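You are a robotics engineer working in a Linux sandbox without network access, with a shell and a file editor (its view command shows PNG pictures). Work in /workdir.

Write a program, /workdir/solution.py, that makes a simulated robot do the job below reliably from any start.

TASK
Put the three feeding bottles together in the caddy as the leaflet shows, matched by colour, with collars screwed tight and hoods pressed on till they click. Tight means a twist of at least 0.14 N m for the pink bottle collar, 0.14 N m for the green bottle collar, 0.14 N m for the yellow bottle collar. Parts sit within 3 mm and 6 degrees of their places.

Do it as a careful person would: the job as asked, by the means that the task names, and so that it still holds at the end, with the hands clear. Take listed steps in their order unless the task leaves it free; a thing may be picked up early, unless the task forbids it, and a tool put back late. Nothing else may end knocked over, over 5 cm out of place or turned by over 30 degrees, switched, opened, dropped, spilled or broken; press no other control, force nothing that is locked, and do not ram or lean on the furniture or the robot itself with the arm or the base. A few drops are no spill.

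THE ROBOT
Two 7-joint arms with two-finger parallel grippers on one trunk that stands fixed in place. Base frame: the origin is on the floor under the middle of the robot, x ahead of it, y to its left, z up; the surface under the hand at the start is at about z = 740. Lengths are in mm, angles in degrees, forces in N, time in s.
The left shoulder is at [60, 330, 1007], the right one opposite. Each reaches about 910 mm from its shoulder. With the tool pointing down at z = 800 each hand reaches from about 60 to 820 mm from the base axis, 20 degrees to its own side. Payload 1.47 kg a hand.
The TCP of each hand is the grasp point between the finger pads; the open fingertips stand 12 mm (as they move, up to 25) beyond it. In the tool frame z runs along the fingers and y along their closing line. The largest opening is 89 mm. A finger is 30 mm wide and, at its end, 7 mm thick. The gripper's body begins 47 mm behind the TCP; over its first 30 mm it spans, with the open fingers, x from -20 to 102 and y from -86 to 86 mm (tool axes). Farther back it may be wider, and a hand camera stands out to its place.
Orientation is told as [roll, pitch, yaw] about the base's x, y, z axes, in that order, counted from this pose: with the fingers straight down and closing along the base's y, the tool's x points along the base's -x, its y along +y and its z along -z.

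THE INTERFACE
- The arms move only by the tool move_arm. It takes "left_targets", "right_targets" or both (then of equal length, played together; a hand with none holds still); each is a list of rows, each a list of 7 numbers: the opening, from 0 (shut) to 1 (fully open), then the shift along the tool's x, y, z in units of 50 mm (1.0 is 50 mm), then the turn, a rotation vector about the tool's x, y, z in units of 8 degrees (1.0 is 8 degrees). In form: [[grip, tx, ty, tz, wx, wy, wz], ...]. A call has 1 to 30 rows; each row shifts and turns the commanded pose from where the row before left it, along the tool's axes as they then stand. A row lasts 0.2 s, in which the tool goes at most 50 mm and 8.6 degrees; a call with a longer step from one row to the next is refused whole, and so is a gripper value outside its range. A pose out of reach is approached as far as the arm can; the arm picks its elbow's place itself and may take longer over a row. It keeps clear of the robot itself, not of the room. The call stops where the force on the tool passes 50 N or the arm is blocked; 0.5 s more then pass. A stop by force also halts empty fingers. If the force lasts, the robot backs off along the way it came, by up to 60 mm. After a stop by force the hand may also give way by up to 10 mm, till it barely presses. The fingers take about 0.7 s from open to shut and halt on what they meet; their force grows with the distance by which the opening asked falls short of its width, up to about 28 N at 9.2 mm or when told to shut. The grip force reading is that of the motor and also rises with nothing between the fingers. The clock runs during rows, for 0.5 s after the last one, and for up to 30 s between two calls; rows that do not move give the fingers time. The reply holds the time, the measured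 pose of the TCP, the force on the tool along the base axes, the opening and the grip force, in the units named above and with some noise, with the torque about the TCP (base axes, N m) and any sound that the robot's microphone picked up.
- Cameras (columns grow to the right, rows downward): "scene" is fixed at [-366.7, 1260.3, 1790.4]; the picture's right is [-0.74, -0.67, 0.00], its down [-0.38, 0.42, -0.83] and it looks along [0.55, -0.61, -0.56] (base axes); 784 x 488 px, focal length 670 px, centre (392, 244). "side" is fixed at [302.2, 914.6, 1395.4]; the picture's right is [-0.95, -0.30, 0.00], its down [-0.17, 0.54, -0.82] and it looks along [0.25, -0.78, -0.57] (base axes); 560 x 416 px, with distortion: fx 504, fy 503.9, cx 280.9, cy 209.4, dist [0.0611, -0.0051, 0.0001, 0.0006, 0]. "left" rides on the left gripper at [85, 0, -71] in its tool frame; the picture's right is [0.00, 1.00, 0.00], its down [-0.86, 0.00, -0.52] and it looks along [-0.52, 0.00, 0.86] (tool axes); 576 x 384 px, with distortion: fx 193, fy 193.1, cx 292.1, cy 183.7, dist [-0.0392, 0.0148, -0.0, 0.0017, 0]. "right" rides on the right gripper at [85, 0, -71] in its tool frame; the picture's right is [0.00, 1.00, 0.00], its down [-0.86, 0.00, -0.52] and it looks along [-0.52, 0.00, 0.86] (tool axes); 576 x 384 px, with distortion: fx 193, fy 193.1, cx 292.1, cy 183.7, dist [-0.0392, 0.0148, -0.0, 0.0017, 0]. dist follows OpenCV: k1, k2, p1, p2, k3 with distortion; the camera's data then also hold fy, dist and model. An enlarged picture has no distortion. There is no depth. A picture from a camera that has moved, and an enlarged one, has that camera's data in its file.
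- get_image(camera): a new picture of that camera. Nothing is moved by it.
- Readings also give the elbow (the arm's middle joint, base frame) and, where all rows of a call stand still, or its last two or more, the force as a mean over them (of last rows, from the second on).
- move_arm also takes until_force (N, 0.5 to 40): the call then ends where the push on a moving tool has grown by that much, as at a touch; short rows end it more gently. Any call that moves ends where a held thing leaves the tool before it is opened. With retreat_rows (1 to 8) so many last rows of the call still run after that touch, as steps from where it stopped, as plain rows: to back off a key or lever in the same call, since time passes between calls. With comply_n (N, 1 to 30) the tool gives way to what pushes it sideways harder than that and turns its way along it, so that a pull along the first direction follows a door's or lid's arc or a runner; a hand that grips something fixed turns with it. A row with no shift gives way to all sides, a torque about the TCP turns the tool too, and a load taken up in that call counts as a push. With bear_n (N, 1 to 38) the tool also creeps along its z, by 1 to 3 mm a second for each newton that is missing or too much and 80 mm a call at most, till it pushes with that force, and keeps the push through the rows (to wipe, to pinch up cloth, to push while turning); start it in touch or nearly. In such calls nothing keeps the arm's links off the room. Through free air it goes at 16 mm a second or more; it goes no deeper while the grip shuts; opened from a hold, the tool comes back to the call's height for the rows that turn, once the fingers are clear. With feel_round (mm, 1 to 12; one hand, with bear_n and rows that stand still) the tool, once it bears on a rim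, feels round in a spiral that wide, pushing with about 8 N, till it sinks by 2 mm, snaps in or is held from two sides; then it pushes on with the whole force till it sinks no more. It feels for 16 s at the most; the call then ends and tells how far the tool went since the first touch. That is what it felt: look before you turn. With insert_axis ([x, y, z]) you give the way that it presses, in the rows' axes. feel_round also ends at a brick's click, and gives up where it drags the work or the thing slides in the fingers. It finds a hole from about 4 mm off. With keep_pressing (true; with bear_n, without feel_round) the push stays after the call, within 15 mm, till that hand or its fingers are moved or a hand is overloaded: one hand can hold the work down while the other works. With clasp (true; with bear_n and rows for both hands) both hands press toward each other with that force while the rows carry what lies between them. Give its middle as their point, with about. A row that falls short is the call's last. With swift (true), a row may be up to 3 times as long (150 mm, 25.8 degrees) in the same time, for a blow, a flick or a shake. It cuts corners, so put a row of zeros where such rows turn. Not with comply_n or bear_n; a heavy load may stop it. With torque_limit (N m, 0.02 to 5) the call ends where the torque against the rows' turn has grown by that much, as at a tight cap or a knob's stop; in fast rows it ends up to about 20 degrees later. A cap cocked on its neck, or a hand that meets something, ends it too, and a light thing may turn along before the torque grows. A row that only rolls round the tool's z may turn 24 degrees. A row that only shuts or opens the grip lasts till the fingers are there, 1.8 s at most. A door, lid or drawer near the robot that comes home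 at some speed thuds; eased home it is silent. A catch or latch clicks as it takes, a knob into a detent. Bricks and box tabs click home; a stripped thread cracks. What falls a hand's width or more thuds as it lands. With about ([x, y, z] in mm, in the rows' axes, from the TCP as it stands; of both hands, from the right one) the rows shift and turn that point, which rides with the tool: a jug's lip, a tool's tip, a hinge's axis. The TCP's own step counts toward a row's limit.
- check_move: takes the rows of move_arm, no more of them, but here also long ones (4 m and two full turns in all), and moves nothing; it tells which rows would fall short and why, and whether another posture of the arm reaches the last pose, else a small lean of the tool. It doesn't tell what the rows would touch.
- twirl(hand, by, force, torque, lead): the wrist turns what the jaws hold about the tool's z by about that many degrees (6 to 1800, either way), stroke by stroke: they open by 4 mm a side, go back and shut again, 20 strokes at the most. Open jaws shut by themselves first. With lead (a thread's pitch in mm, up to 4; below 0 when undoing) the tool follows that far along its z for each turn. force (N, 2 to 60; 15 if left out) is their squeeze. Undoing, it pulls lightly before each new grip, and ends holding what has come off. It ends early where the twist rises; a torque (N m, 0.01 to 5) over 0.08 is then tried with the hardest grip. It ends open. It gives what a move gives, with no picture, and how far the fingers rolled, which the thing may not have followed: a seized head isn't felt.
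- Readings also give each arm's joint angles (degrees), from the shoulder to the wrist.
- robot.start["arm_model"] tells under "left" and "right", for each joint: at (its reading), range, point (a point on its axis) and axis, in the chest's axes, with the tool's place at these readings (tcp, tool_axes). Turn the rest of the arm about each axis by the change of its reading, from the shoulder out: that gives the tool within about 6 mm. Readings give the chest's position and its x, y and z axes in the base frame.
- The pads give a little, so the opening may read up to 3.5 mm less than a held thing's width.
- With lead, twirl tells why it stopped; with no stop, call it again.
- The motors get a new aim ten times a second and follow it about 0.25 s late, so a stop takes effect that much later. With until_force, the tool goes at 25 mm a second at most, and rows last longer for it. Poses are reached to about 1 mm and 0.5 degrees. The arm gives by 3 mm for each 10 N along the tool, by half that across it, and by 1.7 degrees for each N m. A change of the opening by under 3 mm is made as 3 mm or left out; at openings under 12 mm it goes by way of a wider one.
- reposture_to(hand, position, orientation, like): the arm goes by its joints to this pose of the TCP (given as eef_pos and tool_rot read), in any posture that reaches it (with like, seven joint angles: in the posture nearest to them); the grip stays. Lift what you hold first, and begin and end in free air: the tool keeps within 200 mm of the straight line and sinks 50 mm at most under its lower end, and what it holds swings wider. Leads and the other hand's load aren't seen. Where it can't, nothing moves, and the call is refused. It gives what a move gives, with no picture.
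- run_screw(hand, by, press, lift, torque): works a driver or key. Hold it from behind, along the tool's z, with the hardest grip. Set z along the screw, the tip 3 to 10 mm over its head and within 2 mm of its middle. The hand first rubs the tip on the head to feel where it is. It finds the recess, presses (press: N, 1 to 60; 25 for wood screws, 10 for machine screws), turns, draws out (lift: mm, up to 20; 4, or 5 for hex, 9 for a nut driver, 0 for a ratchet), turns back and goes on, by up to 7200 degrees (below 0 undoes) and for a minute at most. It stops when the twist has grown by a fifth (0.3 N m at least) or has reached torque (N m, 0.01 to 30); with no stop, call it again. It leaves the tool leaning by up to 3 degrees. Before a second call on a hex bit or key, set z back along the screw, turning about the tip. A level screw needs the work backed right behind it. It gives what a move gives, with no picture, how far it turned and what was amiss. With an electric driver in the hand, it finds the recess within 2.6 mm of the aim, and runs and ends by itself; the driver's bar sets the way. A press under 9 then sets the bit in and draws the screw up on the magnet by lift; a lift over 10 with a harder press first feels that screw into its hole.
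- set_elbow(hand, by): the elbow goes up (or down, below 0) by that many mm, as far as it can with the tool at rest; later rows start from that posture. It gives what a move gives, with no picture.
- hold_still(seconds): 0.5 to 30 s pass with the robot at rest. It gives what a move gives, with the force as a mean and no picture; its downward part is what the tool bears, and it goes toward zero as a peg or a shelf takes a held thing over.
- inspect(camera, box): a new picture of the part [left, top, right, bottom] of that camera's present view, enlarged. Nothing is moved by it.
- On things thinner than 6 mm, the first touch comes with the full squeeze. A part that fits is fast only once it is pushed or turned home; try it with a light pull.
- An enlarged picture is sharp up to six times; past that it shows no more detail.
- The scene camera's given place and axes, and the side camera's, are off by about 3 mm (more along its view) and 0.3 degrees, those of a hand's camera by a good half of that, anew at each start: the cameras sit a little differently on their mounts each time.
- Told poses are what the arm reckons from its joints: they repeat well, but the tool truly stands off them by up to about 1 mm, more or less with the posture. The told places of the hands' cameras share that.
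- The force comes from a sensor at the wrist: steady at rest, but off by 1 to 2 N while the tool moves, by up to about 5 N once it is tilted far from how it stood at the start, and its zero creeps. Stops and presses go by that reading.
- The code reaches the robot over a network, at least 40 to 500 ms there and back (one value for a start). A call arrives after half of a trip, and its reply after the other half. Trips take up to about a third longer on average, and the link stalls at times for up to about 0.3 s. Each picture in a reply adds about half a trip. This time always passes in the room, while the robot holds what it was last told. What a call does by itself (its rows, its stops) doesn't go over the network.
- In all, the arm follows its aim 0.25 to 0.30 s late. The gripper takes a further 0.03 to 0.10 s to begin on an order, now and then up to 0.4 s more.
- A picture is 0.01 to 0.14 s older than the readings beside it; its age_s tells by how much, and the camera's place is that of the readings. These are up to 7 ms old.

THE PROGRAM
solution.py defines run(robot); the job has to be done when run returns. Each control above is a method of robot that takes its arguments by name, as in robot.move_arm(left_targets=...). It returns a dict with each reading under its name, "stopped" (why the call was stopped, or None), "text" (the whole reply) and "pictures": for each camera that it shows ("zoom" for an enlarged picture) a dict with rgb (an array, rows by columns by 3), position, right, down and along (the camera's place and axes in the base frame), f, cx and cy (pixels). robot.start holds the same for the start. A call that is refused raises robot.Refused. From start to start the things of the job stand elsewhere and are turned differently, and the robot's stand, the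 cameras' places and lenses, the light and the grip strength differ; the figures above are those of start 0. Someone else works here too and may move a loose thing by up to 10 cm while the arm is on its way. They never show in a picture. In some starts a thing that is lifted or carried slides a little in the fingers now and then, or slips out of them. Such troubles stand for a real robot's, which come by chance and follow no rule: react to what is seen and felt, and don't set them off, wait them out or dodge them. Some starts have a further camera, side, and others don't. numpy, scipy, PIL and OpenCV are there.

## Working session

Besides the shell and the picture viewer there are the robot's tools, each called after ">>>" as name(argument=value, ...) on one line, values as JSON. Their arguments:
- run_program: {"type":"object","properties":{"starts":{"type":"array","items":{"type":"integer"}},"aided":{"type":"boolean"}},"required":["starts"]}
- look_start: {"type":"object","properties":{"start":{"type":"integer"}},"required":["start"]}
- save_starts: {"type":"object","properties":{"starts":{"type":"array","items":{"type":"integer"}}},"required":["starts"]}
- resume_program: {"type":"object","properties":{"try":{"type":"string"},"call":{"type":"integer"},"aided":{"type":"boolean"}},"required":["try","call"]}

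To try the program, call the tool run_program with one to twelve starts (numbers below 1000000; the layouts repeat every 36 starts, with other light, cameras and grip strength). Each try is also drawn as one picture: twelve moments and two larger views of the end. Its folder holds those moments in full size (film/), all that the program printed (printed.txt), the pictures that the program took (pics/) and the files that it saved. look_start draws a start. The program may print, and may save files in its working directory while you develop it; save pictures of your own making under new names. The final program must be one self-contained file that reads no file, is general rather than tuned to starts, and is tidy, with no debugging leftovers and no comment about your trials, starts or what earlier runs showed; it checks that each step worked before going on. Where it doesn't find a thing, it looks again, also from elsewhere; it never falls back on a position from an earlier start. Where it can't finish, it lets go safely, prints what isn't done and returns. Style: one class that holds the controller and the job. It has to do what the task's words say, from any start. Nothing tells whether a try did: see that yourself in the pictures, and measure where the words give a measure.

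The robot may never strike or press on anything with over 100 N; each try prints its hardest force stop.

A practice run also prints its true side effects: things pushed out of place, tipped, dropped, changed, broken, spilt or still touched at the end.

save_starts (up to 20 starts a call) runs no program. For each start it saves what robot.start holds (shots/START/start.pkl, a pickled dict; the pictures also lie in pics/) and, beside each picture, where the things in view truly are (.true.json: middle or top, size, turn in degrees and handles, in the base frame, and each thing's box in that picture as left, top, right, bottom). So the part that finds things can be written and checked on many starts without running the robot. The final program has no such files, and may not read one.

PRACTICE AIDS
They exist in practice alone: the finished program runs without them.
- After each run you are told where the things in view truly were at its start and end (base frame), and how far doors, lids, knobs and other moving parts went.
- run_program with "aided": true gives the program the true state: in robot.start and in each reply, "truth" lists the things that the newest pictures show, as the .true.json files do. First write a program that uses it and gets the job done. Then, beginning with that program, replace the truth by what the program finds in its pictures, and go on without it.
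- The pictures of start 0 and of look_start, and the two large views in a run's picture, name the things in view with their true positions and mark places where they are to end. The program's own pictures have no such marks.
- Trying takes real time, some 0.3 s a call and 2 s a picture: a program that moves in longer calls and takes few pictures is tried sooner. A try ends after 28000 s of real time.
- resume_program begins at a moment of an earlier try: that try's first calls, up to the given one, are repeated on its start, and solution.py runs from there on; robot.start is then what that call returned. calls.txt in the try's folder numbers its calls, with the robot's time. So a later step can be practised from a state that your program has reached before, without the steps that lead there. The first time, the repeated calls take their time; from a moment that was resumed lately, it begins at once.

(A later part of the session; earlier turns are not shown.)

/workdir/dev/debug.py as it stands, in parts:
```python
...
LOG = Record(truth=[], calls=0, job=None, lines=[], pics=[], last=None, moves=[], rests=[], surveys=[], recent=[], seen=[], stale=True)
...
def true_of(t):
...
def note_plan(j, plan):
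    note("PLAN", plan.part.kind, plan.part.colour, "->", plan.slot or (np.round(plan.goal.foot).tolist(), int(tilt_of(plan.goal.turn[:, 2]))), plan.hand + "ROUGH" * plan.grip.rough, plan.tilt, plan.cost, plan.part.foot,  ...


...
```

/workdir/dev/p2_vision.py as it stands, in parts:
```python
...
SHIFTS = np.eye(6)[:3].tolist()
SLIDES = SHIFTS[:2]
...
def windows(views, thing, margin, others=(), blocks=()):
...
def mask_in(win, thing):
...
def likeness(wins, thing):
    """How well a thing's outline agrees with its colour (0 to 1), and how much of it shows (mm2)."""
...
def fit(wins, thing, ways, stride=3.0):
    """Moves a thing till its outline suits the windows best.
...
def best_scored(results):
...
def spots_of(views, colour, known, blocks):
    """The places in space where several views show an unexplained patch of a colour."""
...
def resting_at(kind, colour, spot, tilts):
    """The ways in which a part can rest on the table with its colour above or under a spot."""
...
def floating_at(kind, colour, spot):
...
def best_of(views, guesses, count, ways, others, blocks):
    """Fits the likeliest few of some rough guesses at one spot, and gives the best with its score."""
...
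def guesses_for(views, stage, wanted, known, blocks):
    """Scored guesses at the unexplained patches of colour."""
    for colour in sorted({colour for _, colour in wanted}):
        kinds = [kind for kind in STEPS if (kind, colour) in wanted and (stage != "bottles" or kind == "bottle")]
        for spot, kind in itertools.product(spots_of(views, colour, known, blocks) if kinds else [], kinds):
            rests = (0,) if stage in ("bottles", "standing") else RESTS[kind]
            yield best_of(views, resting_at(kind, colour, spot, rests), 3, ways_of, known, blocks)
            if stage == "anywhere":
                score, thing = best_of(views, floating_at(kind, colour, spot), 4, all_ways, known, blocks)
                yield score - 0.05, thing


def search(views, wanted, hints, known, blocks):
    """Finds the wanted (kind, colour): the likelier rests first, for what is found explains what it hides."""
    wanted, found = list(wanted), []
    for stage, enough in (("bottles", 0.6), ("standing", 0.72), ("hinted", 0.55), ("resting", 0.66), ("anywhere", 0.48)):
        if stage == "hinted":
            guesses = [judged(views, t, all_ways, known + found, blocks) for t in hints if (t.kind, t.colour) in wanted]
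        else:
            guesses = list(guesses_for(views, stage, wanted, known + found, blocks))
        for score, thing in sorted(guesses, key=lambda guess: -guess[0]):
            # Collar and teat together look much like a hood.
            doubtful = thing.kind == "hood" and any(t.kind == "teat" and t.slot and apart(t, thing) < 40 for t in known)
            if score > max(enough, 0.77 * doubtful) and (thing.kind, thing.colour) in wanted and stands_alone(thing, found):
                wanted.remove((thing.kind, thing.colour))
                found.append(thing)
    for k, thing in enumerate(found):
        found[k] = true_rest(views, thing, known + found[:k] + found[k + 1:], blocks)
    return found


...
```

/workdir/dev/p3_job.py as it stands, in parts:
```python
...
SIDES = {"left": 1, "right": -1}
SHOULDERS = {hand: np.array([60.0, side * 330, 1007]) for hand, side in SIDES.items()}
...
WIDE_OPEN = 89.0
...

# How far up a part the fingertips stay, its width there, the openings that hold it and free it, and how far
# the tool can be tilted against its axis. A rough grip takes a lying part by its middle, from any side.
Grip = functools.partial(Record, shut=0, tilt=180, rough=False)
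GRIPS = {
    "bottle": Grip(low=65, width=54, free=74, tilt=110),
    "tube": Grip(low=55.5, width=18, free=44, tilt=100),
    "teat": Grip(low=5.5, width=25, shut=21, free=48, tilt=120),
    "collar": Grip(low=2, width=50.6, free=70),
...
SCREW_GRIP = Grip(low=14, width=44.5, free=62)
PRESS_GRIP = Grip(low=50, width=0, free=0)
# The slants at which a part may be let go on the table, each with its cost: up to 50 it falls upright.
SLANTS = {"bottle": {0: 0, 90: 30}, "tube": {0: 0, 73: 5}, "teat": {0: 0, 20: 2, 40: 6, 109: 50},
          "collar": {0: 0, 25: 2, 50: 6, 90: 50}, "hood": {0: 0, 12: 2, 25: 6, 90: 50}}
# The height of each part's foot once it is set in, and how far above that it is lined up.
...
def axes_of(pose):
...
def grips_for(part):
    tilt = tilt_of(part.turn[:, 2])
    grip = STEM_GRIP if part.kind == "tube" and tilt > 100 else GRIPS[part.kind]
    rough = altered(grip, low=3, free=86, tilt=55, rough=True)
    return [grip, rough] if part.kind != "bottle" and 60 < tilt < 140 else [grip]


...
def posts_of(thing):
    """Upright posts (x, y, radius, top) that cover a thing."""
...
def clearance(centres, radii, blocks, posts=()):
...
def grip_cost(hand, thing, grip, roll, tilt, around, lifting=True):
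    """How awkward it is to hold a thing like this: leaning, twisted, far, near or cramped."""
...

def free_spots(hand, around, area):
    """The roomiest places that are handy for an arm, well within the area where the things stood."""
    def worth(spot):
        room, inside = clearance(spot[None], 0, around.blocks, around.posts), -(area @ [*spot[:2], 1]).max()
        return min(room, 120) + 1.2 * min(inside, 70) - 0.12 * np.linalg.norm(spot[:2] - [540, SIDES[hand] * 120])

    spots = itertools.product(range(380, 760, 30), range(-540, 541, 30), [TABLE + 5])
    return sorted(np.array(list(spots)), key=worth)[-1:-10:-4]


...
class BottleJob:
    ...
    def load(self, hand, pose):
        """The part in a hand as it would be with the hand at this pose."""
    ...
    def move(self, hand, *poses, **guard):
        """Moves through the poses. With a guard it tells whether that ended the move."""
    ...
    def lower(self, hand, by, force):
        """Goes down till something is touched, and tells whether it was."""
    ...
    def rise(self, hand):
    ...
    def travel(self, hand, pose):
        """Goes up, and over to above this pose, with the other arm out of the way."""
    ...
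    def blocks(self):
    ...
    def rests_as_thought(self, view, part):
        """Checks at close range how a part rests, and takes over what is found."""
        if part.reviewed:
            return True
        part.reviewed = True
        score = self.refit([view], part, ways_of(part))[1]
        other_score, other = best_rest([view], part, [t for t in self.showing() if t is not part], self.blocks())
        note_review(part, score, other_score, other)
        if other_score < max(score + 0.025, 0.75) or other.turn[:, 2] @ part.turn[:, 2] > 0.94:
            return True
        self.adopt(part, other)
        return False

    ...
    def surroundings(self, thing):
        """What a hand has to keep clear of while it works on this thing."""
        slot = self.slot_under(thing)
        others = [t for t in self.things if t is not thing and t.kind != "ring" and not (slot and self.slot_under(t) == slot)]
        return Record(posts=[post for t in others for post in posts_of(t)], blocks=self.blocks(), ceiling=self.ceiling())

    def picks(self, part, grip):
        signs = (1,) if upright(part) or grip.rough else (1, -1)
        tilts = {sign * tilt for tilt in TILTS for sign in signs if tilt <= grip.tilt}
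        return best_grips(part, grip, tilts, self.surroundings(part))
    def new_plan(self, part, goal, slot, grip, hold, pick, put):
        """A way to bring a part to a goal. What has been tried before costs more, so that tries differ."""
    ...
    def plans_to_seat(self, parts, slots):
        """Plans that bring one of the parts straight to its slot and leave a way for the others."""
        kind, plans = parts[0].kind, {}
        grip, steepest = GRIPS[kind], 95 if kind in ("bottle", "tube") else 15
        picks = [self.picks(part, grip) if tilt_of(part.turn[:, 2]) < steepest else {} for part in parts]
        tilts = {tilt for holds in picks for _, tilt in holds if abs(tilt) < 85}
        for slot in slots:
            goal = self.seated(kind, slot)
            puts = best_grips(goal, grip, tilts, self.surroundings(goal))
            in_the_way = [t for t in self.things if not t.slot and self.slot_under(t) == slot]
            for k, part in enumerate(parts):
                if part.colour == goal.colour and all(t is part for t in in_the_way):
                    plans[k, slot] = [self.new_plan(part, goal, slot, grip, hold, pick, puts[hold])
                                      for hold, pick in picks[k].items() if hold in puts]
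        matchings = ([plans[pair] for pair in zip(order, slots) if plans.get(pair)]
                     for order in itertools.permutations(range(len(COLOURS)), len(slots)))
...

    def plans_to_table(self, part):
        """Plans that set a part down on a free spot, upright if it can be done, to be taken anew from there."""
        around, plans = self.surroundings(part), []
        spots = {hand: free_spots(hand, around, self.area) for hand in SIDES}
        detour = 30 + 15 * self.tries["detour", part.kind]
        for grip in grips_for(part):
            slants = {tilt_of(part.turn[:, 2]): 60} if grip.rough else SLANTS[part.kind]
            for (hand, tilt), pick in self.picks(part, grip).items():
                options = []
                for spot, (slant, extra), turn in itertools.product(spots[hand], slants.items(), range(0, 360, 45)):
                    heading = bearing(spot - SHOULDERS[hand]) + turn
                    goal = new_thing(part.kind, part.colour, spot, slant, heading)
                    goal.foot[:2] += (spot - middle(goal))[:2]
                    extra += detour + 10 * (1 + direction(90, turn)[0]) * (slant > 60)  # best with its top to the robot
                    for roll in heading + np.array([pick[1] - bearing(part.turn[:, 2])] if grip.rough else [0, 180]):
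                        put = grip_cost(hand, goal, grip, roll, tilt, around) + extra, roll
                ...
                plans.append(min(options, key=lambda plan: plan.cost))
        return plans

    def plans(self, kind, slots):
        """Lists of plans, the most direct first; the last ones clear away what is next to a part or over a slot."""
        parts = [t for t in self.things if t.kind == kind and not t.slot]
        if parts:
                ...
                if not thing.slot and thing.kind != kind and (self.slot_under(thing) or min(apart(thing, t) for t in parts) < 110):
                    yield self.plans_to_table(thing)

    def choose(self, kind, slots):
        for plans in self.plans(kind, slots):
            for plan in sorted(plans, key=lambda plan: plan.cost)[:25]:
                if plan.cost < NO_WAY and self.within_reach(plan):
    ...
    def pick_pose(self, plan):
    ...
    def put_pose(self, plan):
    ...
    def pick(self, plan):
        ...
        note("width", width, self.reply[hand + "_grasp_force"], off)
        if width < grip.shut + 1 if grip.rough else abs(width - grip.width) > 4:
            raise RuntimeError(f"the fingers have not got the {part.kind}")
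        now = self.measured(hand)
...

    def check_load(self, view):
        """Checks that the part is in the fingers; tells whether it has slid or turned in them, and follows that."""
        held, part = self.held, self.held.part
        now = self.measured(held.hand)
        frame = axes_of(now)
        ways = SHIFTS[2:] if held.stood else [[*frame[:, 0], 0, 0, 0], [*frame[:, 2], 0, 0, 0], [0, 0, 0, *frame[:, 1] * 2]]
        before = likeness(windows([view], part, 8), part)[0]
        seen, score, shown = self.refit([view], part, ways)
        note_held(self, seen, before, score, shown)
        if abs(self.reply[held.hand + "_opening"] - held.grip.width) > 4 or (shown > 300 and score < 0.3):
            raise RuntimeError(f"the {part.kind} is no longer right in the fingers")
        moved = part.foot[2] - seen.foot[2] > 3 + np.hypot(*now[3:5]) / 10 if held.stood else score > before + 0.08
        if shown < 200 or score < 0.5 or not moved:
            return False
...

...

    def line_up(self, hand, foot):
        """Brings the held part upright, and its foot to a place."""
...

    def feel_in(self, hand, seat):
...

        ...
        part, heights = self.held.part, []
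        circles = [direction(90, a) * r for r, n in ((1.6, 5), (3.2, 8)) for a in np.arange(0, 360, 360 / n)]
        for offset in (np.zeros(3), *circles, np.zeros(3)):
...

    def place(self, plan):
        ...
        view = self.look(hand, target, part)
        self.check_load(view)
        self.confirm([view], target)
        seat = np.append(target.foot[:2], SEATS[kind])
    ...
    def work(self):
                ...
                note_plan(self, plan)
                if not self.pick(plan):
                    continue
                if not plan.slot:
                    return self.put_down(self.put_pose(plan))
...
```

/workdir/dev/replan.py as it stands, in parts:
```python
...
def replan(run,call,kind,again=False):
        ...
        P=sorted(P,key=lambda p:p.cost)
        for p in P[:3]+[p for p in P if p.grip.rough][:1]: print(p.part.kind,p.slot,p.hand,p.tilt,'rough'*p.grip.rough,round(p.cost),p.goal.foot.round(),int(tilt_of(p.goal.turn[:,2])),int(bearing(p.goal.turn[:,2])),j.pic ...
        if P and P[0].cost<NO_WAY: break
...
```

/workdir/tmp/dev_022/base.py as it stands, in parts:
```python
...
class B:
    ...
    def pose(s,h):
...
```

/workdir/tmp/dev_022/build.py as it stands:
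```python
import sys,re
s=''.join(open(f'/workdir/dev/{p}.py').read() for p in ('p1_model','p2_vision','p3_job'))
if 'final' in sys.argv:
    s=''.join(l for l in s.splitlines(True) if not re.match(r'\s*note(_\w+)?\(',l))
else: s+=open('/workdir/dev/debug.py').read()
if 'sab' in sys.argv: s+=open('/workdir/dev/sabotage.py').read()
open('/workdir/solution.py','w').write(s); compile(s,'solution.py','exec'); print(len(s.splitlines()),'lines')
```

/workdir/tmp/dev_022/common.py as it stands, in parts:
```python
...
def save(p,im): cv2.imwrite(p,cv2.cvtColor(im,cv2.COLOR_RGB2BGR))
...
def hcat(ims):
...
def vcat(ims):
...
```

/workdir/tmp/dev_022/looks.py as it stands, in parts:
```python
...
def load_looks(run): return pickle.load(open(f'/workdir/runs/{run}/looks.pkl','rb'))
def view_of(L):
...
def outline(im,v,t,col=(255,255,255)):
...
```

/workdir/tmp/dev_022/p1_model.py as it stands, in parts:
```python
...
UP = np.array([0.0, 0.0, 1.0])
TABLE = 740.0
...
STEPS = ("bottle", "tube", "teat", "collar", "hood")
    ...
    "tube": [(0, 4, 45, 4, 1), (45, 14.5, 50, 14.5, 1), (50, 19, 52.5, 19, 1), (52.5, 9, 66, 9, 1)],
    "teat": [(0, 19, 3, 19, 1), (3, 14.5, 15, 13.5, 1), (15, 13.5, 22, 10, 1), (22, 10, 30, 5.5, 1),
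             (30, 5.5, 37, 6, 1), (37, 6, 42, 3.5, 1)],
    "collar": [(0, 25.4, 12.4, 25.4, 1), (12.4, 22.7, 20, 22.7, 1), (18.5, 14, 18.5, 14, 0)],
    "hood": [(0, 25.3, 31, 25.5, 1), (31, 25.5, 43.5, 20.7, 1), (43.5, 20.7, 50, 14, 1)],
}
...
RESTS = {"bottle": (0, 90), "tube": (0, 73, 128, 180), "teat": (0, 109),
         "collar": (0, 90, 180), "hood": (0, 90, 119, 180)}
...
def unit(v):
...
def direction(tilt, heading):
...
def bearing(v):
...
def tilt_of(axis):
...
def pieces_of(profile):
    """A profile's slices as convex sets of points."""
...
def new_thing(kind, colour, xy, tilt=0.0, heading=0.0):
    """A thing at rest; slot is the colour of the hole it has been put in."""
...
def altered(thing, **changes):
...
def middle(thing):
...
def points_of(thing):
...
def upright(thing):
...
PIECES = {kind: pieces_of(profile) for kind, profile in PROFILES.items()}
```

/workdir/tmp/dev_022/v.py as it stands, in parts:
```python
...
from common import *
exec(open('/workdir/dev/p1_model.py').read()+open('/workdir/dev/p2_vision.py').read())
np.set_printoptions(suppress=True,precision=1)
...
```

```bash
cd /workdir && cat > tmp/pickbias.py <<'E'
import sys,glob,pickle,collections; sys.path.insert(0,'/workdir/dev')
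from sv import *
import looks as LK
def collect():
    D=[]
    for run in sorted(glob.glob('/workdir/runs/02[023]_*')):
        run=run.split('/')[-1]
        try: LL=LK.load_looks(run)
        except OSError: continue
        for L in LL:
            t=L['thing']
            if L['tag'] in('pick','place','go_to_work') and upright(t) and L['truth']:
                LOG.truth=L['truth']; e,tl=true_of(t)
                if e is not None and np.linalg.norm(e)<5 and tl<2: D.append((run,L,t.foot-e))
    return D
def bias(D,kind,tag,close,profile=None,sel=None,N=40):
    E=[]
    for run,L,true in D:
        t=L['thing']; h=L['pic']['hand']; pose=L['pose'][h]
        if t.kind!=kind or L['tag']!=tag or (pose[2]-t.foot[2]<60+40*(kind=='bottle'))!=close or (sel and not sel(L)): continue
        im,v=LK.view_of(L); O=[u for u in L['things'] if not(u.kind==t.kind and np.linalg.norm(u.foot-t.foot)<8)]
        P=pieces_of(profile) if profile else (PIECES[kind] if len(t.points)==len(PIECES[kind][0]) else (t.points,t.coloured))
        t=altered(t,points=P[0],coloured=P[1])
        for m in (14,6): t=fit(windows([v],t,m,O,L['blocks']),t,SLIDES,m/5)
        F=axes_of(pose); x=unit(F[:,0]*[1,1,0]); e=t.foot-true
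        E.append((e@x,e@np.cross(UP,x),likeness(windows([v],t,8,O,L['blocks']),t)[0]))
        if len(E)>=N: break
    return len(E),np.mean(E,0).round(2),np.std(E,0).round(2)
if __name__=='__main__':
    D=collect(); pickle.dump(D,open('/workdir/tmp/D.pkl','wb'))
    for k in STEPS:
        for c in (False,True): print(k,'close' if c else 'far',*bias(D,k,'pick',c))
    ims=[]
    for k in ('collar','teat'):
        for run,L,true in [d for d in D if d[1]['thing'].kind==k and d[1]['tag']=='pick' and d[1]['pose'][d[1]['pic']['hand']][2]<800][5:20:8]:
            im,v=LK.view_of(L); ims.append(LK.outline(im,v,L['thing']))
    save('/workdir/tmp/m.png',vcat([hcat(ims[:2]),hcat(ims[2:])]))
E
python tmp/pickbias.py
```

```text
bottle far 40 [ 0.16 -0.28  0.81] [0.63 0.73 0.02]
bottle close 40 [ 0.02 -0.12  0.76] [0.68 0.72 0.2 ]
tube far 40 [0.12 0.03 0.92] [0.42 0.73 0.04]
tube close 0 nan nan
teat far 36 [-0.09  0.06  0.94] [0.87 1.3  0.02]
teat close 40 [1.01 0.37 0.9 ] [0.8  0.76 0.02]
collar far 24 [-0.01 -0.06  0.91] [0.7  1.26 0.02]
collar close 36 [0.97 0.04 0.84] [0.48 0.94 0.03]
hood far 26 [-0.46 -0.14  0.9 ] [0.89 1.17 0.04]
hood close 40 [0.12 0.04 0.95] [0.43 0.59 0.02]
numpy/_core/fromnumeric.py:3860: RuntimeWarning: Mean of empty slice.
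  return _methods._mean(a, axis=axis, dtype=dtype,
numpy/_core/_methods.py:144: RuntimeWarning: invalid value encountered in scalar divide
  ret = ret.dtype.type(ret / rcount)
numpy/_core/_methods.py:222: RuntimeWarning: Degrees of freedom <= 0 for slice
  ret = _var(a, axis=axis, dtype=dtype, out=out, ddof=ddof,
numpy/_core/_methods.py:180: RuntimeWarning: invalid value encountered in divide
  arrmean = um.true_divide(arrmean, div, out=arrmean,
numpy/_core/_methods.py:214: RuntimeWarning: invalid value encountered in scalar divide
  ret = ret.dtype.type(ret / rcount)
```

View /workdir/tmp/m.png

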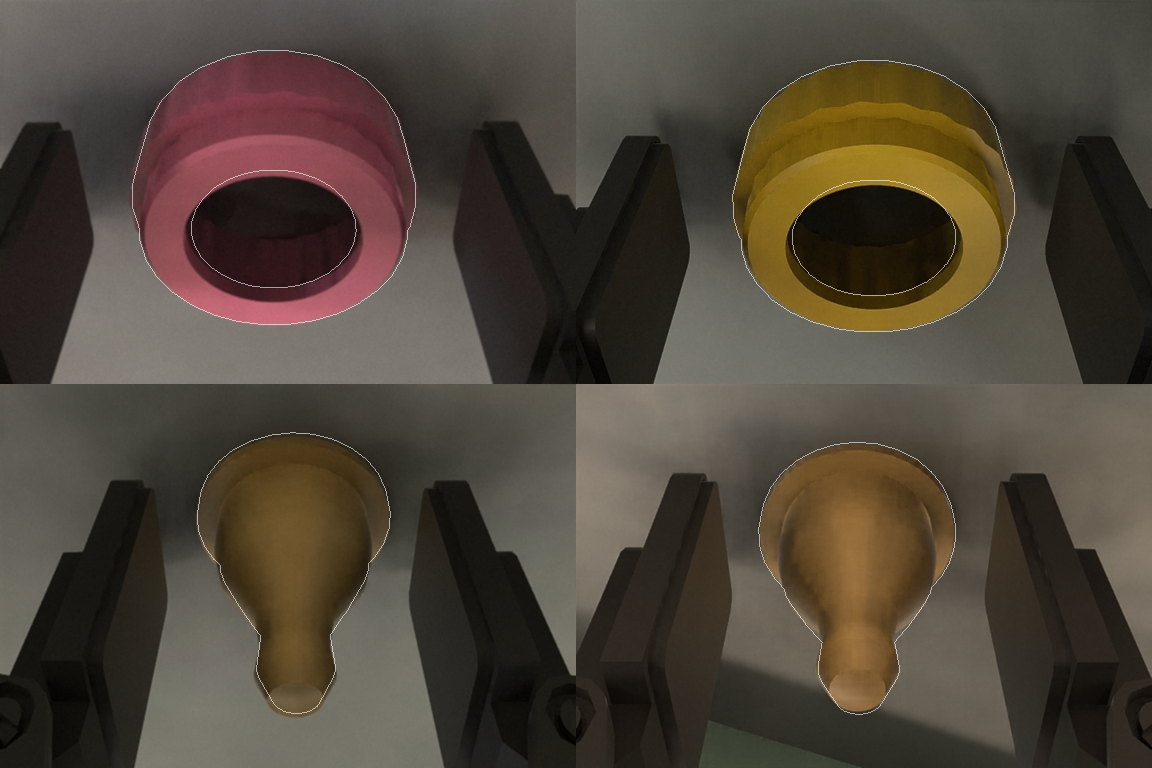

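```bash
cd /workdir && cat > tmp/cal.py <<'E'
import sys; sys.path.insert(0,'/workdir/tmp')
from pickbias import *
D=pickle.load(open('/workdir/tmp/D.pkl','rb'))
kind=sys.argv[1]
def prof(p):
    if kind=='collar': return [(0,p[0],p[1],p[0],1),(p[1],p[2],p[3],p[2],1),(p[4],p[5],p[4],p[5],0)]
    return [(0,p[0],p[1],p[0],1),(p[1],p[2],p[3],p[4],1),(p[3],p[4],p[5],p[6],1),(p[5],p[6],p[7],p[8],1),(p[7],p[8],p[9],p[10],1),(p[9],p[10],p[11],p[12],1)]
p=np.array([25.4,12.4,22.7,20,18.5,14] if kind=='collar' else [19,3,14.5,15,13.5,22,10,30,5.5,37,6,42,3.5],float)
S=[]
for run,L,true in D:
    t=L['thing']
    if t.kind!=kind or L['tag']=='go_to_work' or (L['tag']=='place' and (kind=='collar' or not t.slot)): continue
    im,v=LK.view_of(L); O=[u for u in L['things'] if not(u.kind==t.kind and np.linalg.norm(u.foot-t.foot)<8)]
    x=unit(axes_of(L['pose'][L['pic']['hand']])[:,0]*[1,1,0])
    w=windows([v],t,8,O,L['blocks'])
    if w: w=w[0]; S.append([w,cv2.GaussianBlur((2*w.colour-1)*w.told,(0,0),0.8/w.scale).astype(np.float32),t,x,true,L['pose'][L['pic']['hand']][2]-t.foot[2]<60,L['tag']])
S=S[::max(1,len(S)//60)]
def mk(t,p): P=pieces_of(prof(p)); return altered(t,points=P[0],coloured=P[1])
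def refit(p):
    for s in S: s[2]=fit([s[0]],mk(s[2],p),SLIDES,1.2)
    G=collections.defaultdict(list)
    for w,e,t,x,true,c,tag in S: G[tag,c].append((t.foot-true)@x)
    return {k:(len(v),round(float(np.mean(v)),2),round(float(np.std(v)),2)) for k,v in G.items()}
for it in range(4):
    B=refit(p); print(p.round(1).tolist(),B,flush=True)
    # keep each view's own scatter, but take the mean bias of its group out
    T=[altered(t,foot=t.foot-x*B[tag,c][1]) for w,e,t,x,true,c,tag in S]
    def tot(p):
        P=pieces_of(prof(p)); return sum(float(np.vdot(s[1],mask_in(s[0],altered(t,points=P[0],coloured=P[1]))))*s[0].scale**2 for s,t in zip(S,T))
    best=tot(p)
    for st in (1,.5,.25):
        for k in list(range(len(p)))*2:
            for sg in (1,-1):
                q=p.copy(); q[k]+=sg*st; v=tot(q)
                if v>best: best,p=v,q; break
print(p.round(1).tolist(),refit(p))
E
(python tmp/cal.py collar > tmp/cal1.txt & python tmp/cal.py teat > tmp/cal2.txt; wait); cat tmp/cal1.txt tmp/cal2.txt
```

```text
[25.4, 12.4, 22.7, 20.0, 18.5, 14.0] {('pick', np.True_): (36, 0.97, 0.48), ('pick', np.False_): (24, -0.01, 0.7)}
[25.6, 12.9, 21.7, 20.0, 15.0, 12.2] {('pick', np.True_): (36, 0.29, 0.49), ('pick', np.False_): (24, -0.03, 0.7)}
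[25.6, 12.6, 21.7, 20.0, 12.2, 11.8] {('pick', np.True_): (36, 0.17, 0.47), ('pick', np.False_): (24, -0.13, 0.7)}
[25.6, 12.6, 21.7, 20.0, 12.0, 11.8] {('pick', np.True_): (36, 0.16, 0.47), ('pick', np.False_): (24, -0.12, 0.68)}
[25.6, 12.6, 21.7, 20.0, 12.2, 11.8] {('pick', np.True_): (36, 0.16, 0.47), ('pick', np.False_): (24, -0.15, 0.69)}
[19.0, 3.0, 14.5, 15.0, 13.5, 22.0, 10.0, 30.0, 5.5, 37.0, 6.0, 42.0, 3.5] {('pick', np.True_): (30, 0.96, 0.84), ('place', np.False_): (15, -0.02, 0.34), ('pick', np.False_): (20, -0.14, 0.79)}
[18.8, 2.0, 15.0, 14.8, 12.8, 20.5, 9.0, 29.0, 5.2, 36.5, 6.0, 41.0, 3.5] {('pick', np.True_): (30, 0.51, 0.69), ('place', np.False_): (15, -0.16, 0.35), ('pick', np.False_): (20, -0.24, 0.81)}
[18.8, 2.2, 18.0, 14.2, 12.8, 20.5, 9.0, 29.0, 5.2, 36.5, 6.0, 41.0, 3.5] {('pick', np.True_): (30, 0.48, 0.71), ('place', np.False_): (15, -0.12, 0.37), ('pick', np.False_): (20, -0.2, 0.82)}
[18.8, 2.2, 18.0, 14.2, 12.8, 20.5, 9.0, 29.0, 5.2, 36.5, 6.0, 41.0, 3.5] {('pick', np.True_): (30, 0.48, 0.7), ('place', np.False_): (15, -0.13, 0.37), ('pick', np.False_): (20, -0.21, 0.81)}
[18.8, 2.2, 18.0, 14.2, 12.8, 20.2, 9.0, 29.0, 5.2, 36.5, 6.0, 41.0, 3.5] {('pick', np.True_): (30, 0.47, 0.68), ('place', np.False_): (15, -0.12, 0.36), ('pick', np.False_): (20, -0.21, 0.82)}
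```

```bash
cd /workdir && cat > dev/edit.py <<'E'
def sub(p,pairs):
    s=open(p).read()
    for a,b in pairs:
        assert s.count(a)==1,(s.count(a),a)
        s=s.replace(a,b)
    open(p,'w').write(s)
E
python - <<'E'
import sys; sys.path.insert(0,'/workdir/dev')
from edit import sub
sub('dev/p1_model.py',[
('''    "teat": [(0, 19, 3, 19, 1), (3, 14.5, 15, 13.5, 1), (15, 13.5, 22, 10, 1), (22, 10, 30, 5.5, 1),
             (30, 5.5, 37, 6, 1), (37, 6, 42, 3.5, 1)],
    "collar": [(0, 25.4, 12.4, 25.4, 1), (12.4, 22.7, 20, 22.7, 1), (18.5, 14, 18.5, 14, 0)],
''','''    "teat": [(0, 18.8, 2.2, 18.8, 1), (2.2, 15, 14.5, 12.8, 1), (14.5, 12.8, 20.5, 9, 1), (20.5, 9, 29, 5.2, 1),
             (29, 5.2, 36.5, 6, 1), (36.5, 6, 41, 3.5, 1)],
    "collar": [(0, 25.5, 12.6, 25.5, 1), (12.6, 21.8, 20, 21.8, 1), (12.2, 11.8, 12.2, 11.8, 0)],
'''),
])
sub('dev/p2_vision.py',[
('''    """Scored guesses at the unexplained patches of colour."""
    for colour in sorted({colour for _, colour in wanted}):
        kinds = [kind for kind in STEPS if (kind, colour) in wanted and (stage != "bottles" or kind == "bottle")]
        for spot, kind in itertools.product(spots_of(views, colour, known, blocks) if kinds else [], kinds):
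            rests = (0,) if stage in ("bottles", "standing") else RESTS[kind]
            yield best_of(views, resting_at(kind, colour, spot, rests), 3, ways_of, known, blocks)
            if stage == "anywhere":
                score, thing = best_of(views, floating_at(kind, colour, spot), 4, all_ways, known, blocks)
                yield score - 0.05, thing
''','''    """The best guess at each unexplained patch of colour, with its score."""
    for colour in sorted({colour for _, colour in wanted}):
        for spot in spots_of(views, colour, known, blocks):
            guesses = []
            for kind in (kind for kind in STEPS if (kind, colour) in wanted):
                rests = (0,) if stage == "standing" else RESTS[kind]
                guesses.append(best_of(views, resting_at(kind, colour, spot, rests), 3, ways_of, known, blocks))
                if stage == "anywhere":
                    score, thing = best_of(views, floating_at(kind, colour, spot), 4, all_ways, known, blocks)
                    guesses.append((score - 0.05, thing))
            yield best_scored(guesses)
'''),
('''(("bottles", 0.6), ("standing", 0.72), ("hinted", 0.55), ("resting", 0.66), ("anywhere", 0.48))''',
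 '''(("standing", 0.72), ("standing", 0.66), ("hinted", 0.55), ("resting", 0.62), ("anywhere", 0.48))'''),
])
sub('dev/p3_job.py',[
('''# How far up a part the fingertips stay, its width there, the openings that hold it and free it, and how far
# the tool can be tilted against its axis. A rough grip takes a lying part by its middle, from any side.
Grip = functools.partial(Record, shut=0, tilt=180, rough=False)
''','''# How far up a part the fingertips stay, its width there (give or take the slack), the openings that hold it and
# free it, and how far the tool can be tilted against its axis. A rough grip takes a lying part from any side.
Grip = functools.partial(Record, slack=4, shut=0, tilt=180, rough=False)
'''),
('''Grip(low=5.5, width=25, shut=21, free=48, tilt=120)''','''Grip(low=5.5, width=25, slack=7, shut=21, free=48, tilt=120)'''),
('''PRESS_GRIP = Grip(low=50, width=0, free=0)
''','''PRESS_GRIP = Grip(low=50, width=0, free=0)
PUSH_GRIP = Grip(low=8, width=0, free=0)
'''),
('''SLANTS = {"bottle": {0: 0, 90: 30}, "tube": {0: 0, 73: 5}, "teat": {0: 0, 20: 2, 40: 6, 109: 50},
          "collar": {0: 0, 25: 2, 50: 6, 90: 50}, "hood": {0: 0, 12: 2, 25: 6, 90: 50}}''',
'''SLANTS = {"bottle": {0: 0, 90: 35}, "tube": {0: 0, 73: 5}, "teat": {0: 0, 20: 2, 42: 5, 109: 60},
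          "collar": {0: 0, 25: 2, 50: 6, 90: 60}, "hood": {0: 0, 12: 2, 25: 6, 90: 60}}'''),
('''    rough = altered(grip, low=3, free=86, tilt=55, rough=True)
''','''    rough = altered(grip, low=4, slack=WIDE_OPEN, shut=max(grip.shut - 4, 0), free=86, tilt=55, rough=True)
'''),
('''def free_spots(hand, around, area):
    """The roomiest places that are handy for an arm, well within the area where the things stood."""
    def worth(spot):
        room, inside = clearance(spot[None], 0, around.blocks, around.posts), -(area @ [*spot[:2], 1]).max()
        return min(room, 120) + 1.2 * min(inside, 70) - 0.12 * np.linalg.norm(spot[:2] - [540, SIDES[hand] * 120])

    spots = itertools.product(range(380, 760, 30), range(-540, 541, 30), [TABLE + 5])
    return sorted(np.array(list(spots)), key=worth)[-1:-10:-4]
''','''def spot_cost(spot, around):
    """How cramped or outlying a place on the table is."""
    room = clearance(np.array([[*spot[:2], TABLE + 5]]), 0, around.blocks, around.posts)
    inside = -(around.area @ [*spot[:2], 1]).max()
    return 0.2 * max(0, 110 - room) + 2 * max(0, 55 - room) + 0.25 * max(0, 60 - inside) + 0.02 * abs(spot[0] - 540)


def free_spots(around):
    """Some roomy places on the table, well apart, each with its cost."""
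    grid = np.array(list(itertools.product(range(380, 760, 30), range(-540, 541, 30), [TABLE])))
    spots = []
    for spot in sorted(grid, key=lambda spot: spot_cost(spot, around)):
        if len(spots) < 6 and all(np.linalg.norm(spot - other) > 80 for other, _ in spots):
            spots.append((spot, spot_cost(spot, around)))
    return spots
'''),
('''        if other_score < max(score + 0.025, 0.75) or other.turn[:, 2] @ part.turn[:, 2] > 0.94:
''','''        if upright(part) and max(score, other_score) < 0.62:
            raise RuntimeError(f"a {part.kind} is not where it seemed to be")
        if other_score < max(score + 0.025, 0.75) or other.turn[:, 2] @ part.turn[:, 2] > 0.94:
'''),
('''        return Record(posts=[post for t in others for post in posts_of(t)], blocks=self.blocks(), ceiling=self.ceiling())

    def picks(self, part, grip):
        signs = (1,) if upright(part) or grip.rough else (1, -1)
''','''        return Record(posts=[post for t in others for post in posts_of(t)], blocks=self.blocks(),
                      ceiling=self.ceiling(), area=self.area)

    def picks(self, part, grip, signs=(1, -1)):
'''),
('''        picks = [self.picks(part, grip) if tilt_of(part.turn[:, 2]) < steepest else {} for part in parts]
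''','''        picks = [self.picks(part, grip, (1,) if upright(part) else (1, -1)) if tilt_of(part.turn[:, 2]) < steepest else {}
                 for part in parts]
'''),
('''        spots = {hand: free_spots(hand, around, self.area) for hand in SIDES}
        detour = 30 + 15 * self.tries["detour", part.kind]
        for grip in grips_for(part):
            slants = {tilt_of(part.turn[:, 2]): 60} if grip.rough else SLANTS[part.kind]
            for (hand, tilt), pick in self.picks(part, grip).items():
                options = []
                for spot, (slant, extra), turn in itertools.product(spots[hand], slants.items(), range(0, 360, 45)):
                    heading = bearing(spot - SHOULDERS[hand]) + turn
                    goal = new_thing(part.kind, part.colour, spot, slant, heading)
                    goal.foot[:2] += (spot - middle(goal))[:2]
                    extra += detour + 10 * (1 + direction(90, turn)[0]) * (slant > 60)  # best with its top to the robot
''','''        spots, detours = free_spots(around), self.tries["detour", part.kind]
        for grip in grips_for(part):
            slants = {tilt_of(part.turn[:, 2]): 70} if grip.rough else SLANTS[part.kind]
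            for (hand, tilt), pick in sorted(self.picks(part, grip).items(), key=lambda item: item[1])[:14]:
                options = []
                for (spot, extra), slant, turn in itertools.product(spots, slants, range(0, 360, 45)):
                    heading = bearing(spot - SHOULDERS[hand]) + turn
                    goal = new_thing(part.kind, part.colour, spot, slant, heading)
                    goal.foot[:2] += (spot - middle(goal))[:2]
                    extra += (30 + slants[slant]) * (1 + detours / 2)
                    extra += 10 * (1 + direction(90, turn)[0]) * (slant > 60)  # best with its top to the robot
'''),
('''    def plans(self, kind, slots):
        """Lists of plans, the most direct first; the last ones clear away what is next to a part or over a slot."""
''','''    def plans_to_push(self, part):
        """Plans that push a part out of a cramped place with the shut fingers; these stand in for the part."""
        around, plans = self.surroundings(part), []
        centre, points = np.append(middle(part)[:2], TABLE), points_of(part)
        for heading, length in itertools.product(range(0, 360, 20), (70, 150)):
            way = direction(90, heading)
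            if min(clearance(points + way * k * length, 0, around.blocks, around.posts) for k in (0.3, 0.6, 1)) < -6:
                continue
            behind = ((points - centre) @ way).min() - 18
            stops = [altered(part, foot=centre + way * (behind + k * (length + 10)), turn=np.eye(3)) for k in (0, 0.5, 1)]
            extra = 3 * spot_cost(centre + way * length, around) + 0.05 * length
            for hand, tilt, side in itertools.product(SIDES, (0, 12, -12, 25, -25, 40, -40), (90, -90)):
                cost = max(grip_cost(hand, stop, PUSH_GRIP, heading + side, tilt, around) for stop in stops)
                plans.append(self.new_plan(stops[0], stops[-1], None, PUSH_GRIP, (hand, tilt),
                                           (cost, heading + side), (extra, heading + side)))
        return plans

    def plans(self, kind, slots):
        """Lists of plans, the most direct first; the last ones clear the way to a part or to a slot."""
'''),
('''                    yield self.plans_to_table(thing)
''','''                    yield self.plans_to_table(thing)
            for thing in self.things:
                if not thing.slot and thing.kind == kind:
                    yield self.plans_to_push(thing)
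'''),
('''        if width < grip.shut + 1 if grip.rough else abs(width - grip.width) > 4:
''','''        if abs(width - grip.width) > grip.slack:
'''),
('''    def check_load(self, view):
        """Checks that the part is in the fingers; tells whether it has slid or turned in them, and follows that."""
''','''    def check_load(self, view, any_way=False):
        """Checks that the part is in the fingers; tells whether it has slid down (or any way), and follows that."""
'''),
('''        ways = SHIFTS[2:] if held.stood else [[*frame[:, 0], 0, 0, 0], [*frame[:, 2], 0, 0, 0], [0, 0, 0, *frame[:, 1] * 2]]
''','''        ways = [[*frame[:, 0], 0, 0, 0], [*frame[:, 2], 0, 0, 0], [0, 0, 0, *frame[:, 1] * 2]] if any_way else SHIFTS[2:]
'''),
('''held.grip.width) > 4 or (shown''','''held.grip.width) > held.grip.slack or (shown'''),
('''        moved = part.foot[2] - seen.foot[2] > 3 + np.hypot(*now[3:5]) / 10 if held.stood else score > before + 0.08
''','''        moved = score > before + 0.14 if any_way else part.foot[2] - seen.foot[2] > 3 + np.hypot(*now[3:5]) / 10
'''),
('''        self.check_load(view)
''','''        self.check_load(view, any_way=not self.held.stood)
'''),
('''((1.6, 5), (3.2, 8))''','''((1.5, 6), (3.0, 10))'''),
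('''    def line_up(self, hand, foot):''','''    def push(self, plan):
        hand, start = plan.hand, self.pick_pose(plan)
        self.opening[hand] = 0
        self.travel(hand, start)
        if not self.lower(hand, self.pose[hand][2] - start[2], 5):
            self.move(hand, self.put_pose(plan), until_force=8)
        self.rise(hand)

    def line_up(self, hand, foot):'''),
('''                if not self.pick(plan):
                    continue
''','''                if plan.grip is PUSH_GRIP:
                    return self.push(plan)
                if not self.pick(plan):
                    continue
'''),
])
sub('dev/debug.py',[('"ROUGH" * plan.grip.rough','"ROUGH" * plan.grip.rough + "PUSH" * (plan.grip is PUSH_GRIP)')])
sub('dev/replan.py',[("'rough'*p.grip.rough","'rough'*p.grip.rough+'push'*(p.grip is PUSH_GRIP)")])
E
python dev/build.py; python dev/replan.py 023_start13 324 teat; python dev/replan.py 023_start10 800 teat; python dev/replan.py 023_start17 185 bottle; python dev/replan.py 023_start14 866 teat
```

```text
1570 lines
   yellow [587. -11. 759.] 109 61
teat None left -8 rough 163 [549. 299. 758.] 108 176 [597.   8. 771.   0.   8. -90.] [529. 299. 771.  -7.  -3.  24.]
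teat None right -8 rough 167 [ 429. -235.  758.] 109 -165 [597.   8. 771.   0.   8. -90.] [ 409. -241.  771.   -6.   -5.   42.]
teat None left -8 rough 163 [549. 299. 758.] 108 176 [597.   8. 771.   0.   8. -90.] [529. 299. 771.  -7.  -3.  24.]
1 s
   yellow [ 564. -190.  759.] 108 27
teat None left 0 push 1044 [ 459. -180.  740.] 0 0 [ 619. -180.  773.   -0.   -0.  -90.] [ 459. -180.  773.   -0.   -0.  -90.]
teat None left 0 push 1044 [ 459. -180.  740.] 0 0 [ 619. -180.  773.    0.    0.   90.] [ 459. -180.  773.    0.    0.   90.]
teat None left 12 push 1044 [ 459. -180.  740.] 0 0 [ 619. -178.  775.    0.   12.   90.] [ 459. -178.  775.    0.   12.   90.]
1 s
   green [662.  -8. 767.] 89 -97
bottle None right 0 push 30 [657. -71. 740.] 0 0 [ 617. -140.  773.    0.   -0.  -30.] [657. -71. 773.   0.  -0. -30.]
bottle None right 0 push 44 [655. -67. 740.] 0 0 [ 641. -146.  773.    0.   -0.  -10.] [655. -67. 773.   0.  -0. -10.]
bottle None right 12 push 53 [669.  11. 740.] 0 0 [ 643. -147.  775.   12.   -2.  -10.] [671.  11. 775.  12.  -2. -10.]
1 s
   yellow [578. 240. 759.] 109 178
teat None left -110  94 [579. 268. 758.] 109 173 [557. 241. 771.  -1.   0.  -2.] [558. 270. 771.  -1.   0.  -7.]
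teat None left -100  97 [579. 268. 758.] 109 173 [555. 241. 770.   9.  -0.  -2.] [556. 270. 770.   9.  -1.  -7.]
teat None left -90  102 [579. 268. 758.] 109 173 [553. 241. 770.  19.  -1.  -2.] [554. 271. 770.  19.  -2.  -7.]
teat None left 0 rough 102 [579. 268. 758.] 109 173 [558. 240. 769.   0.  -0. -15.] [560. 270. 769.   0.  -0. -20.]
1 s
```

```bash
cd /workdir && (python dev/v.py 39 58 31 41 70 > tmp/v1.txt & python dev/v.py 47 27 55 35 18 > tmp/v2.txt; wait); cat tmp/v1.txt tmp/v2.txt | cut -c1-200; python dev/resurvey.py 023_start17 161 271 023_start7 193 | cut -c1-200
```

```text
39 15 time 1.3 20.1
      tilt tube blue 73 73 [-0.8  1.3] [ 724.8 -176.6  743.8]
    bottle 0.81 1.8 | collar 0.82 1.1 | hood 0.90 1.9 | ring 0.70 1.8 | teat 0.87 0.8 | tube 0.81 1.5 |
      ('tube', 'blue', [(0.01, 0), (0.81, 73), (0.61, 128), (0.57, 180)], 0.85, 72, [69.0, -12.0, -30.0])
58 15 time 1.3 24.9
      tilt tube blue 73 73 [-0.1  1.8] [ 526.4 -144.9  743.8]
    bottle 0.78 2.2 | collar 0.83 1.2 | hood 0.91 1.4 | ring 0.58 0.8 | teat 0.85 1.1 | tube 0.77 1.8 |
      ('tube', 'blue', [(0.3, 0), (0.77, 73), (0.57, 128), (0.59, 180)], 0.85, 72, [4.0, 3.0, -31.0])
31 15 time 1.2 19.9
      tilt tube blue 2 4 [-2.5 -1.1] [ 722.8 -175.3  745.8]
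      tilt tube blue 73 73 [-2.5 -0.6] [713.  -19.1 743.8]
    bottle 0.79 2.5 | collar 0.81 2.2 | hood 0.89 3.0 | ring 0.49 1.8 | teat 0.88 1.7 | tube 0.81 2.7 |
      ('tube', 'blue', [(0.78, 0), (0.0, 73), (0.07, 127), (0.41, 180)], 0.91, 3, [-2.0, 1.0, 6.0])
      ('tube', 'blue', [(0.01, 0), (0.81, 73), (0.66, 128), (0.55, 180)], 0.83, 71, [12.0, -37.0, -30.0])
41 15 time 1.2 19.8
    bottle 0.69 1.0 | collar 0.80 1.8 | hood 0.86 1.1 | ring 0.42 1.7 | teat 0.82 1.2 | tube 0.80 2.6 |
      ('tube', 'blue', [(0.84, 0), (0.42, 73), (0.45, 128), (0.51, 180)], 0.9, 3, [-1.0, 1.0, 3.0])
70 15 time 1.2 23.6
      tilt tube blue 8 11 [-0.4 -1.3] [ 640.6 -119.7  747.4]
    bottle 0.71 2.6 | collar 0.83 2.0 | hood 0.89 0.8 | ring 0.51 0.8 | teat 0.87 1.5 | tube 0.81 1.3 |
      ('bottle', 'yellow', [(0.78, 0), (0.32, 89)], 0.83, 0, [-0.0, -0.0, 2.0])
      ('tube', 'blue', [(0.78, 0), (0.37, 73), (0.4, 128), (0.48, 180)], 0.86, 11, [-1.0, 3.0, 7.0])
      ('bottle', 'green', [(0.73, 0), (0.33, 89)], 0.78, 0, [-1.0, -1.0, 2.0])
      ('bottle', 'pink', [(0.72, 0), (0.27, 89)], 0.75, 0, [-3.0, -1.0, 3.0])
47 15 time 1.4 19.1
    bottle 0.71 2.3 | collar 0.81 1.9 | hood 0.87 2.3 | ring 0.36 2.8 | teat 0.85 1.6 | tube 0.82 2.0 |
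27 15 time 1.3 18.4
    bottle 0.78 1.2 | collar 0.84 1.5 | hood 0.87 0.7 | ring 0.65 1.9 | teat 0.86 1.5 | tube 0.86 1.6 |
55 15 time 1.2 21.2
    bottle 0.68 1.6 | collar 0.81 1.2 | hood 0.88 1.1 | ring 0.38 1.3 | teat 0.82 0.8 | tube 0.79 0.9 |
      ('bottle', 'yellow', [(0.75, 0), (0.34, 89)], 0.78, 0, [1.0, 1.0, -2.0])
      ('bottle', 'green', [(0.71, 0), (0.26, 89)], 0.74, 0, [1.0, 2.0, -2.0])
      ('bottle', 'pink', [(0.69, 0), (0.27, 90)], 0.72, 2, [1.0, -1.0, -3.0])
35 15 time 1.3 20.6
    bottle 0.72 2.0 | collar 0.81 1.0 | hood 0.89 1.2 | ring 0.52 1.8 | teat 0.85 1.4 | tube 0.83 1.0 |
18 15 time 1.3 24.1
    bottle 0.70 1.4 | collar 0.79 1.5 | hood 0.90 0.7 | ring 0.37 2.2 | teat 0.84 1.8 | tube 0.86 1.5 |
      ('bottle', 'yellow', [(0.79, 0), (0.33, 89)], 0.82, 1, [-0.0, -1.0, 2.0])
      ('collar', 'yellow', [(0.84, 0), (0.64, 89), (0.8, 180)], 0.8, 3, [0.0, 0.0, 2.0])
      ('bottle', 'green', [(0.72, 0), (0.26, 89)], 0.75, 1, [0.0, 0.0, 1.0])
023_start17 161 13 of 13 21.3
     bottle green [661.  -8. 767.] 89 -97 ([(0.32, 0), (0.77, 89)], 0.78, 90) [-0.46 -0.98  0.  ] 90
023_start17 271 13 of 13 20.0
     bottle green [663.  -8. 767.] 89 -99 ([(0.21, 0), (0.77, 89)], 0.79, 90) [-0.89 -0.66  0.  ] 90
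023_start7 193 10 of 10 15.4
     tube blue [617. 149. 788.] 128 136 ([(0.39, 0), (0.67, 73), (0.86, 128), (0.71, 180)], 0.86, 127) [-1.67  0.45  0.26] 128
```

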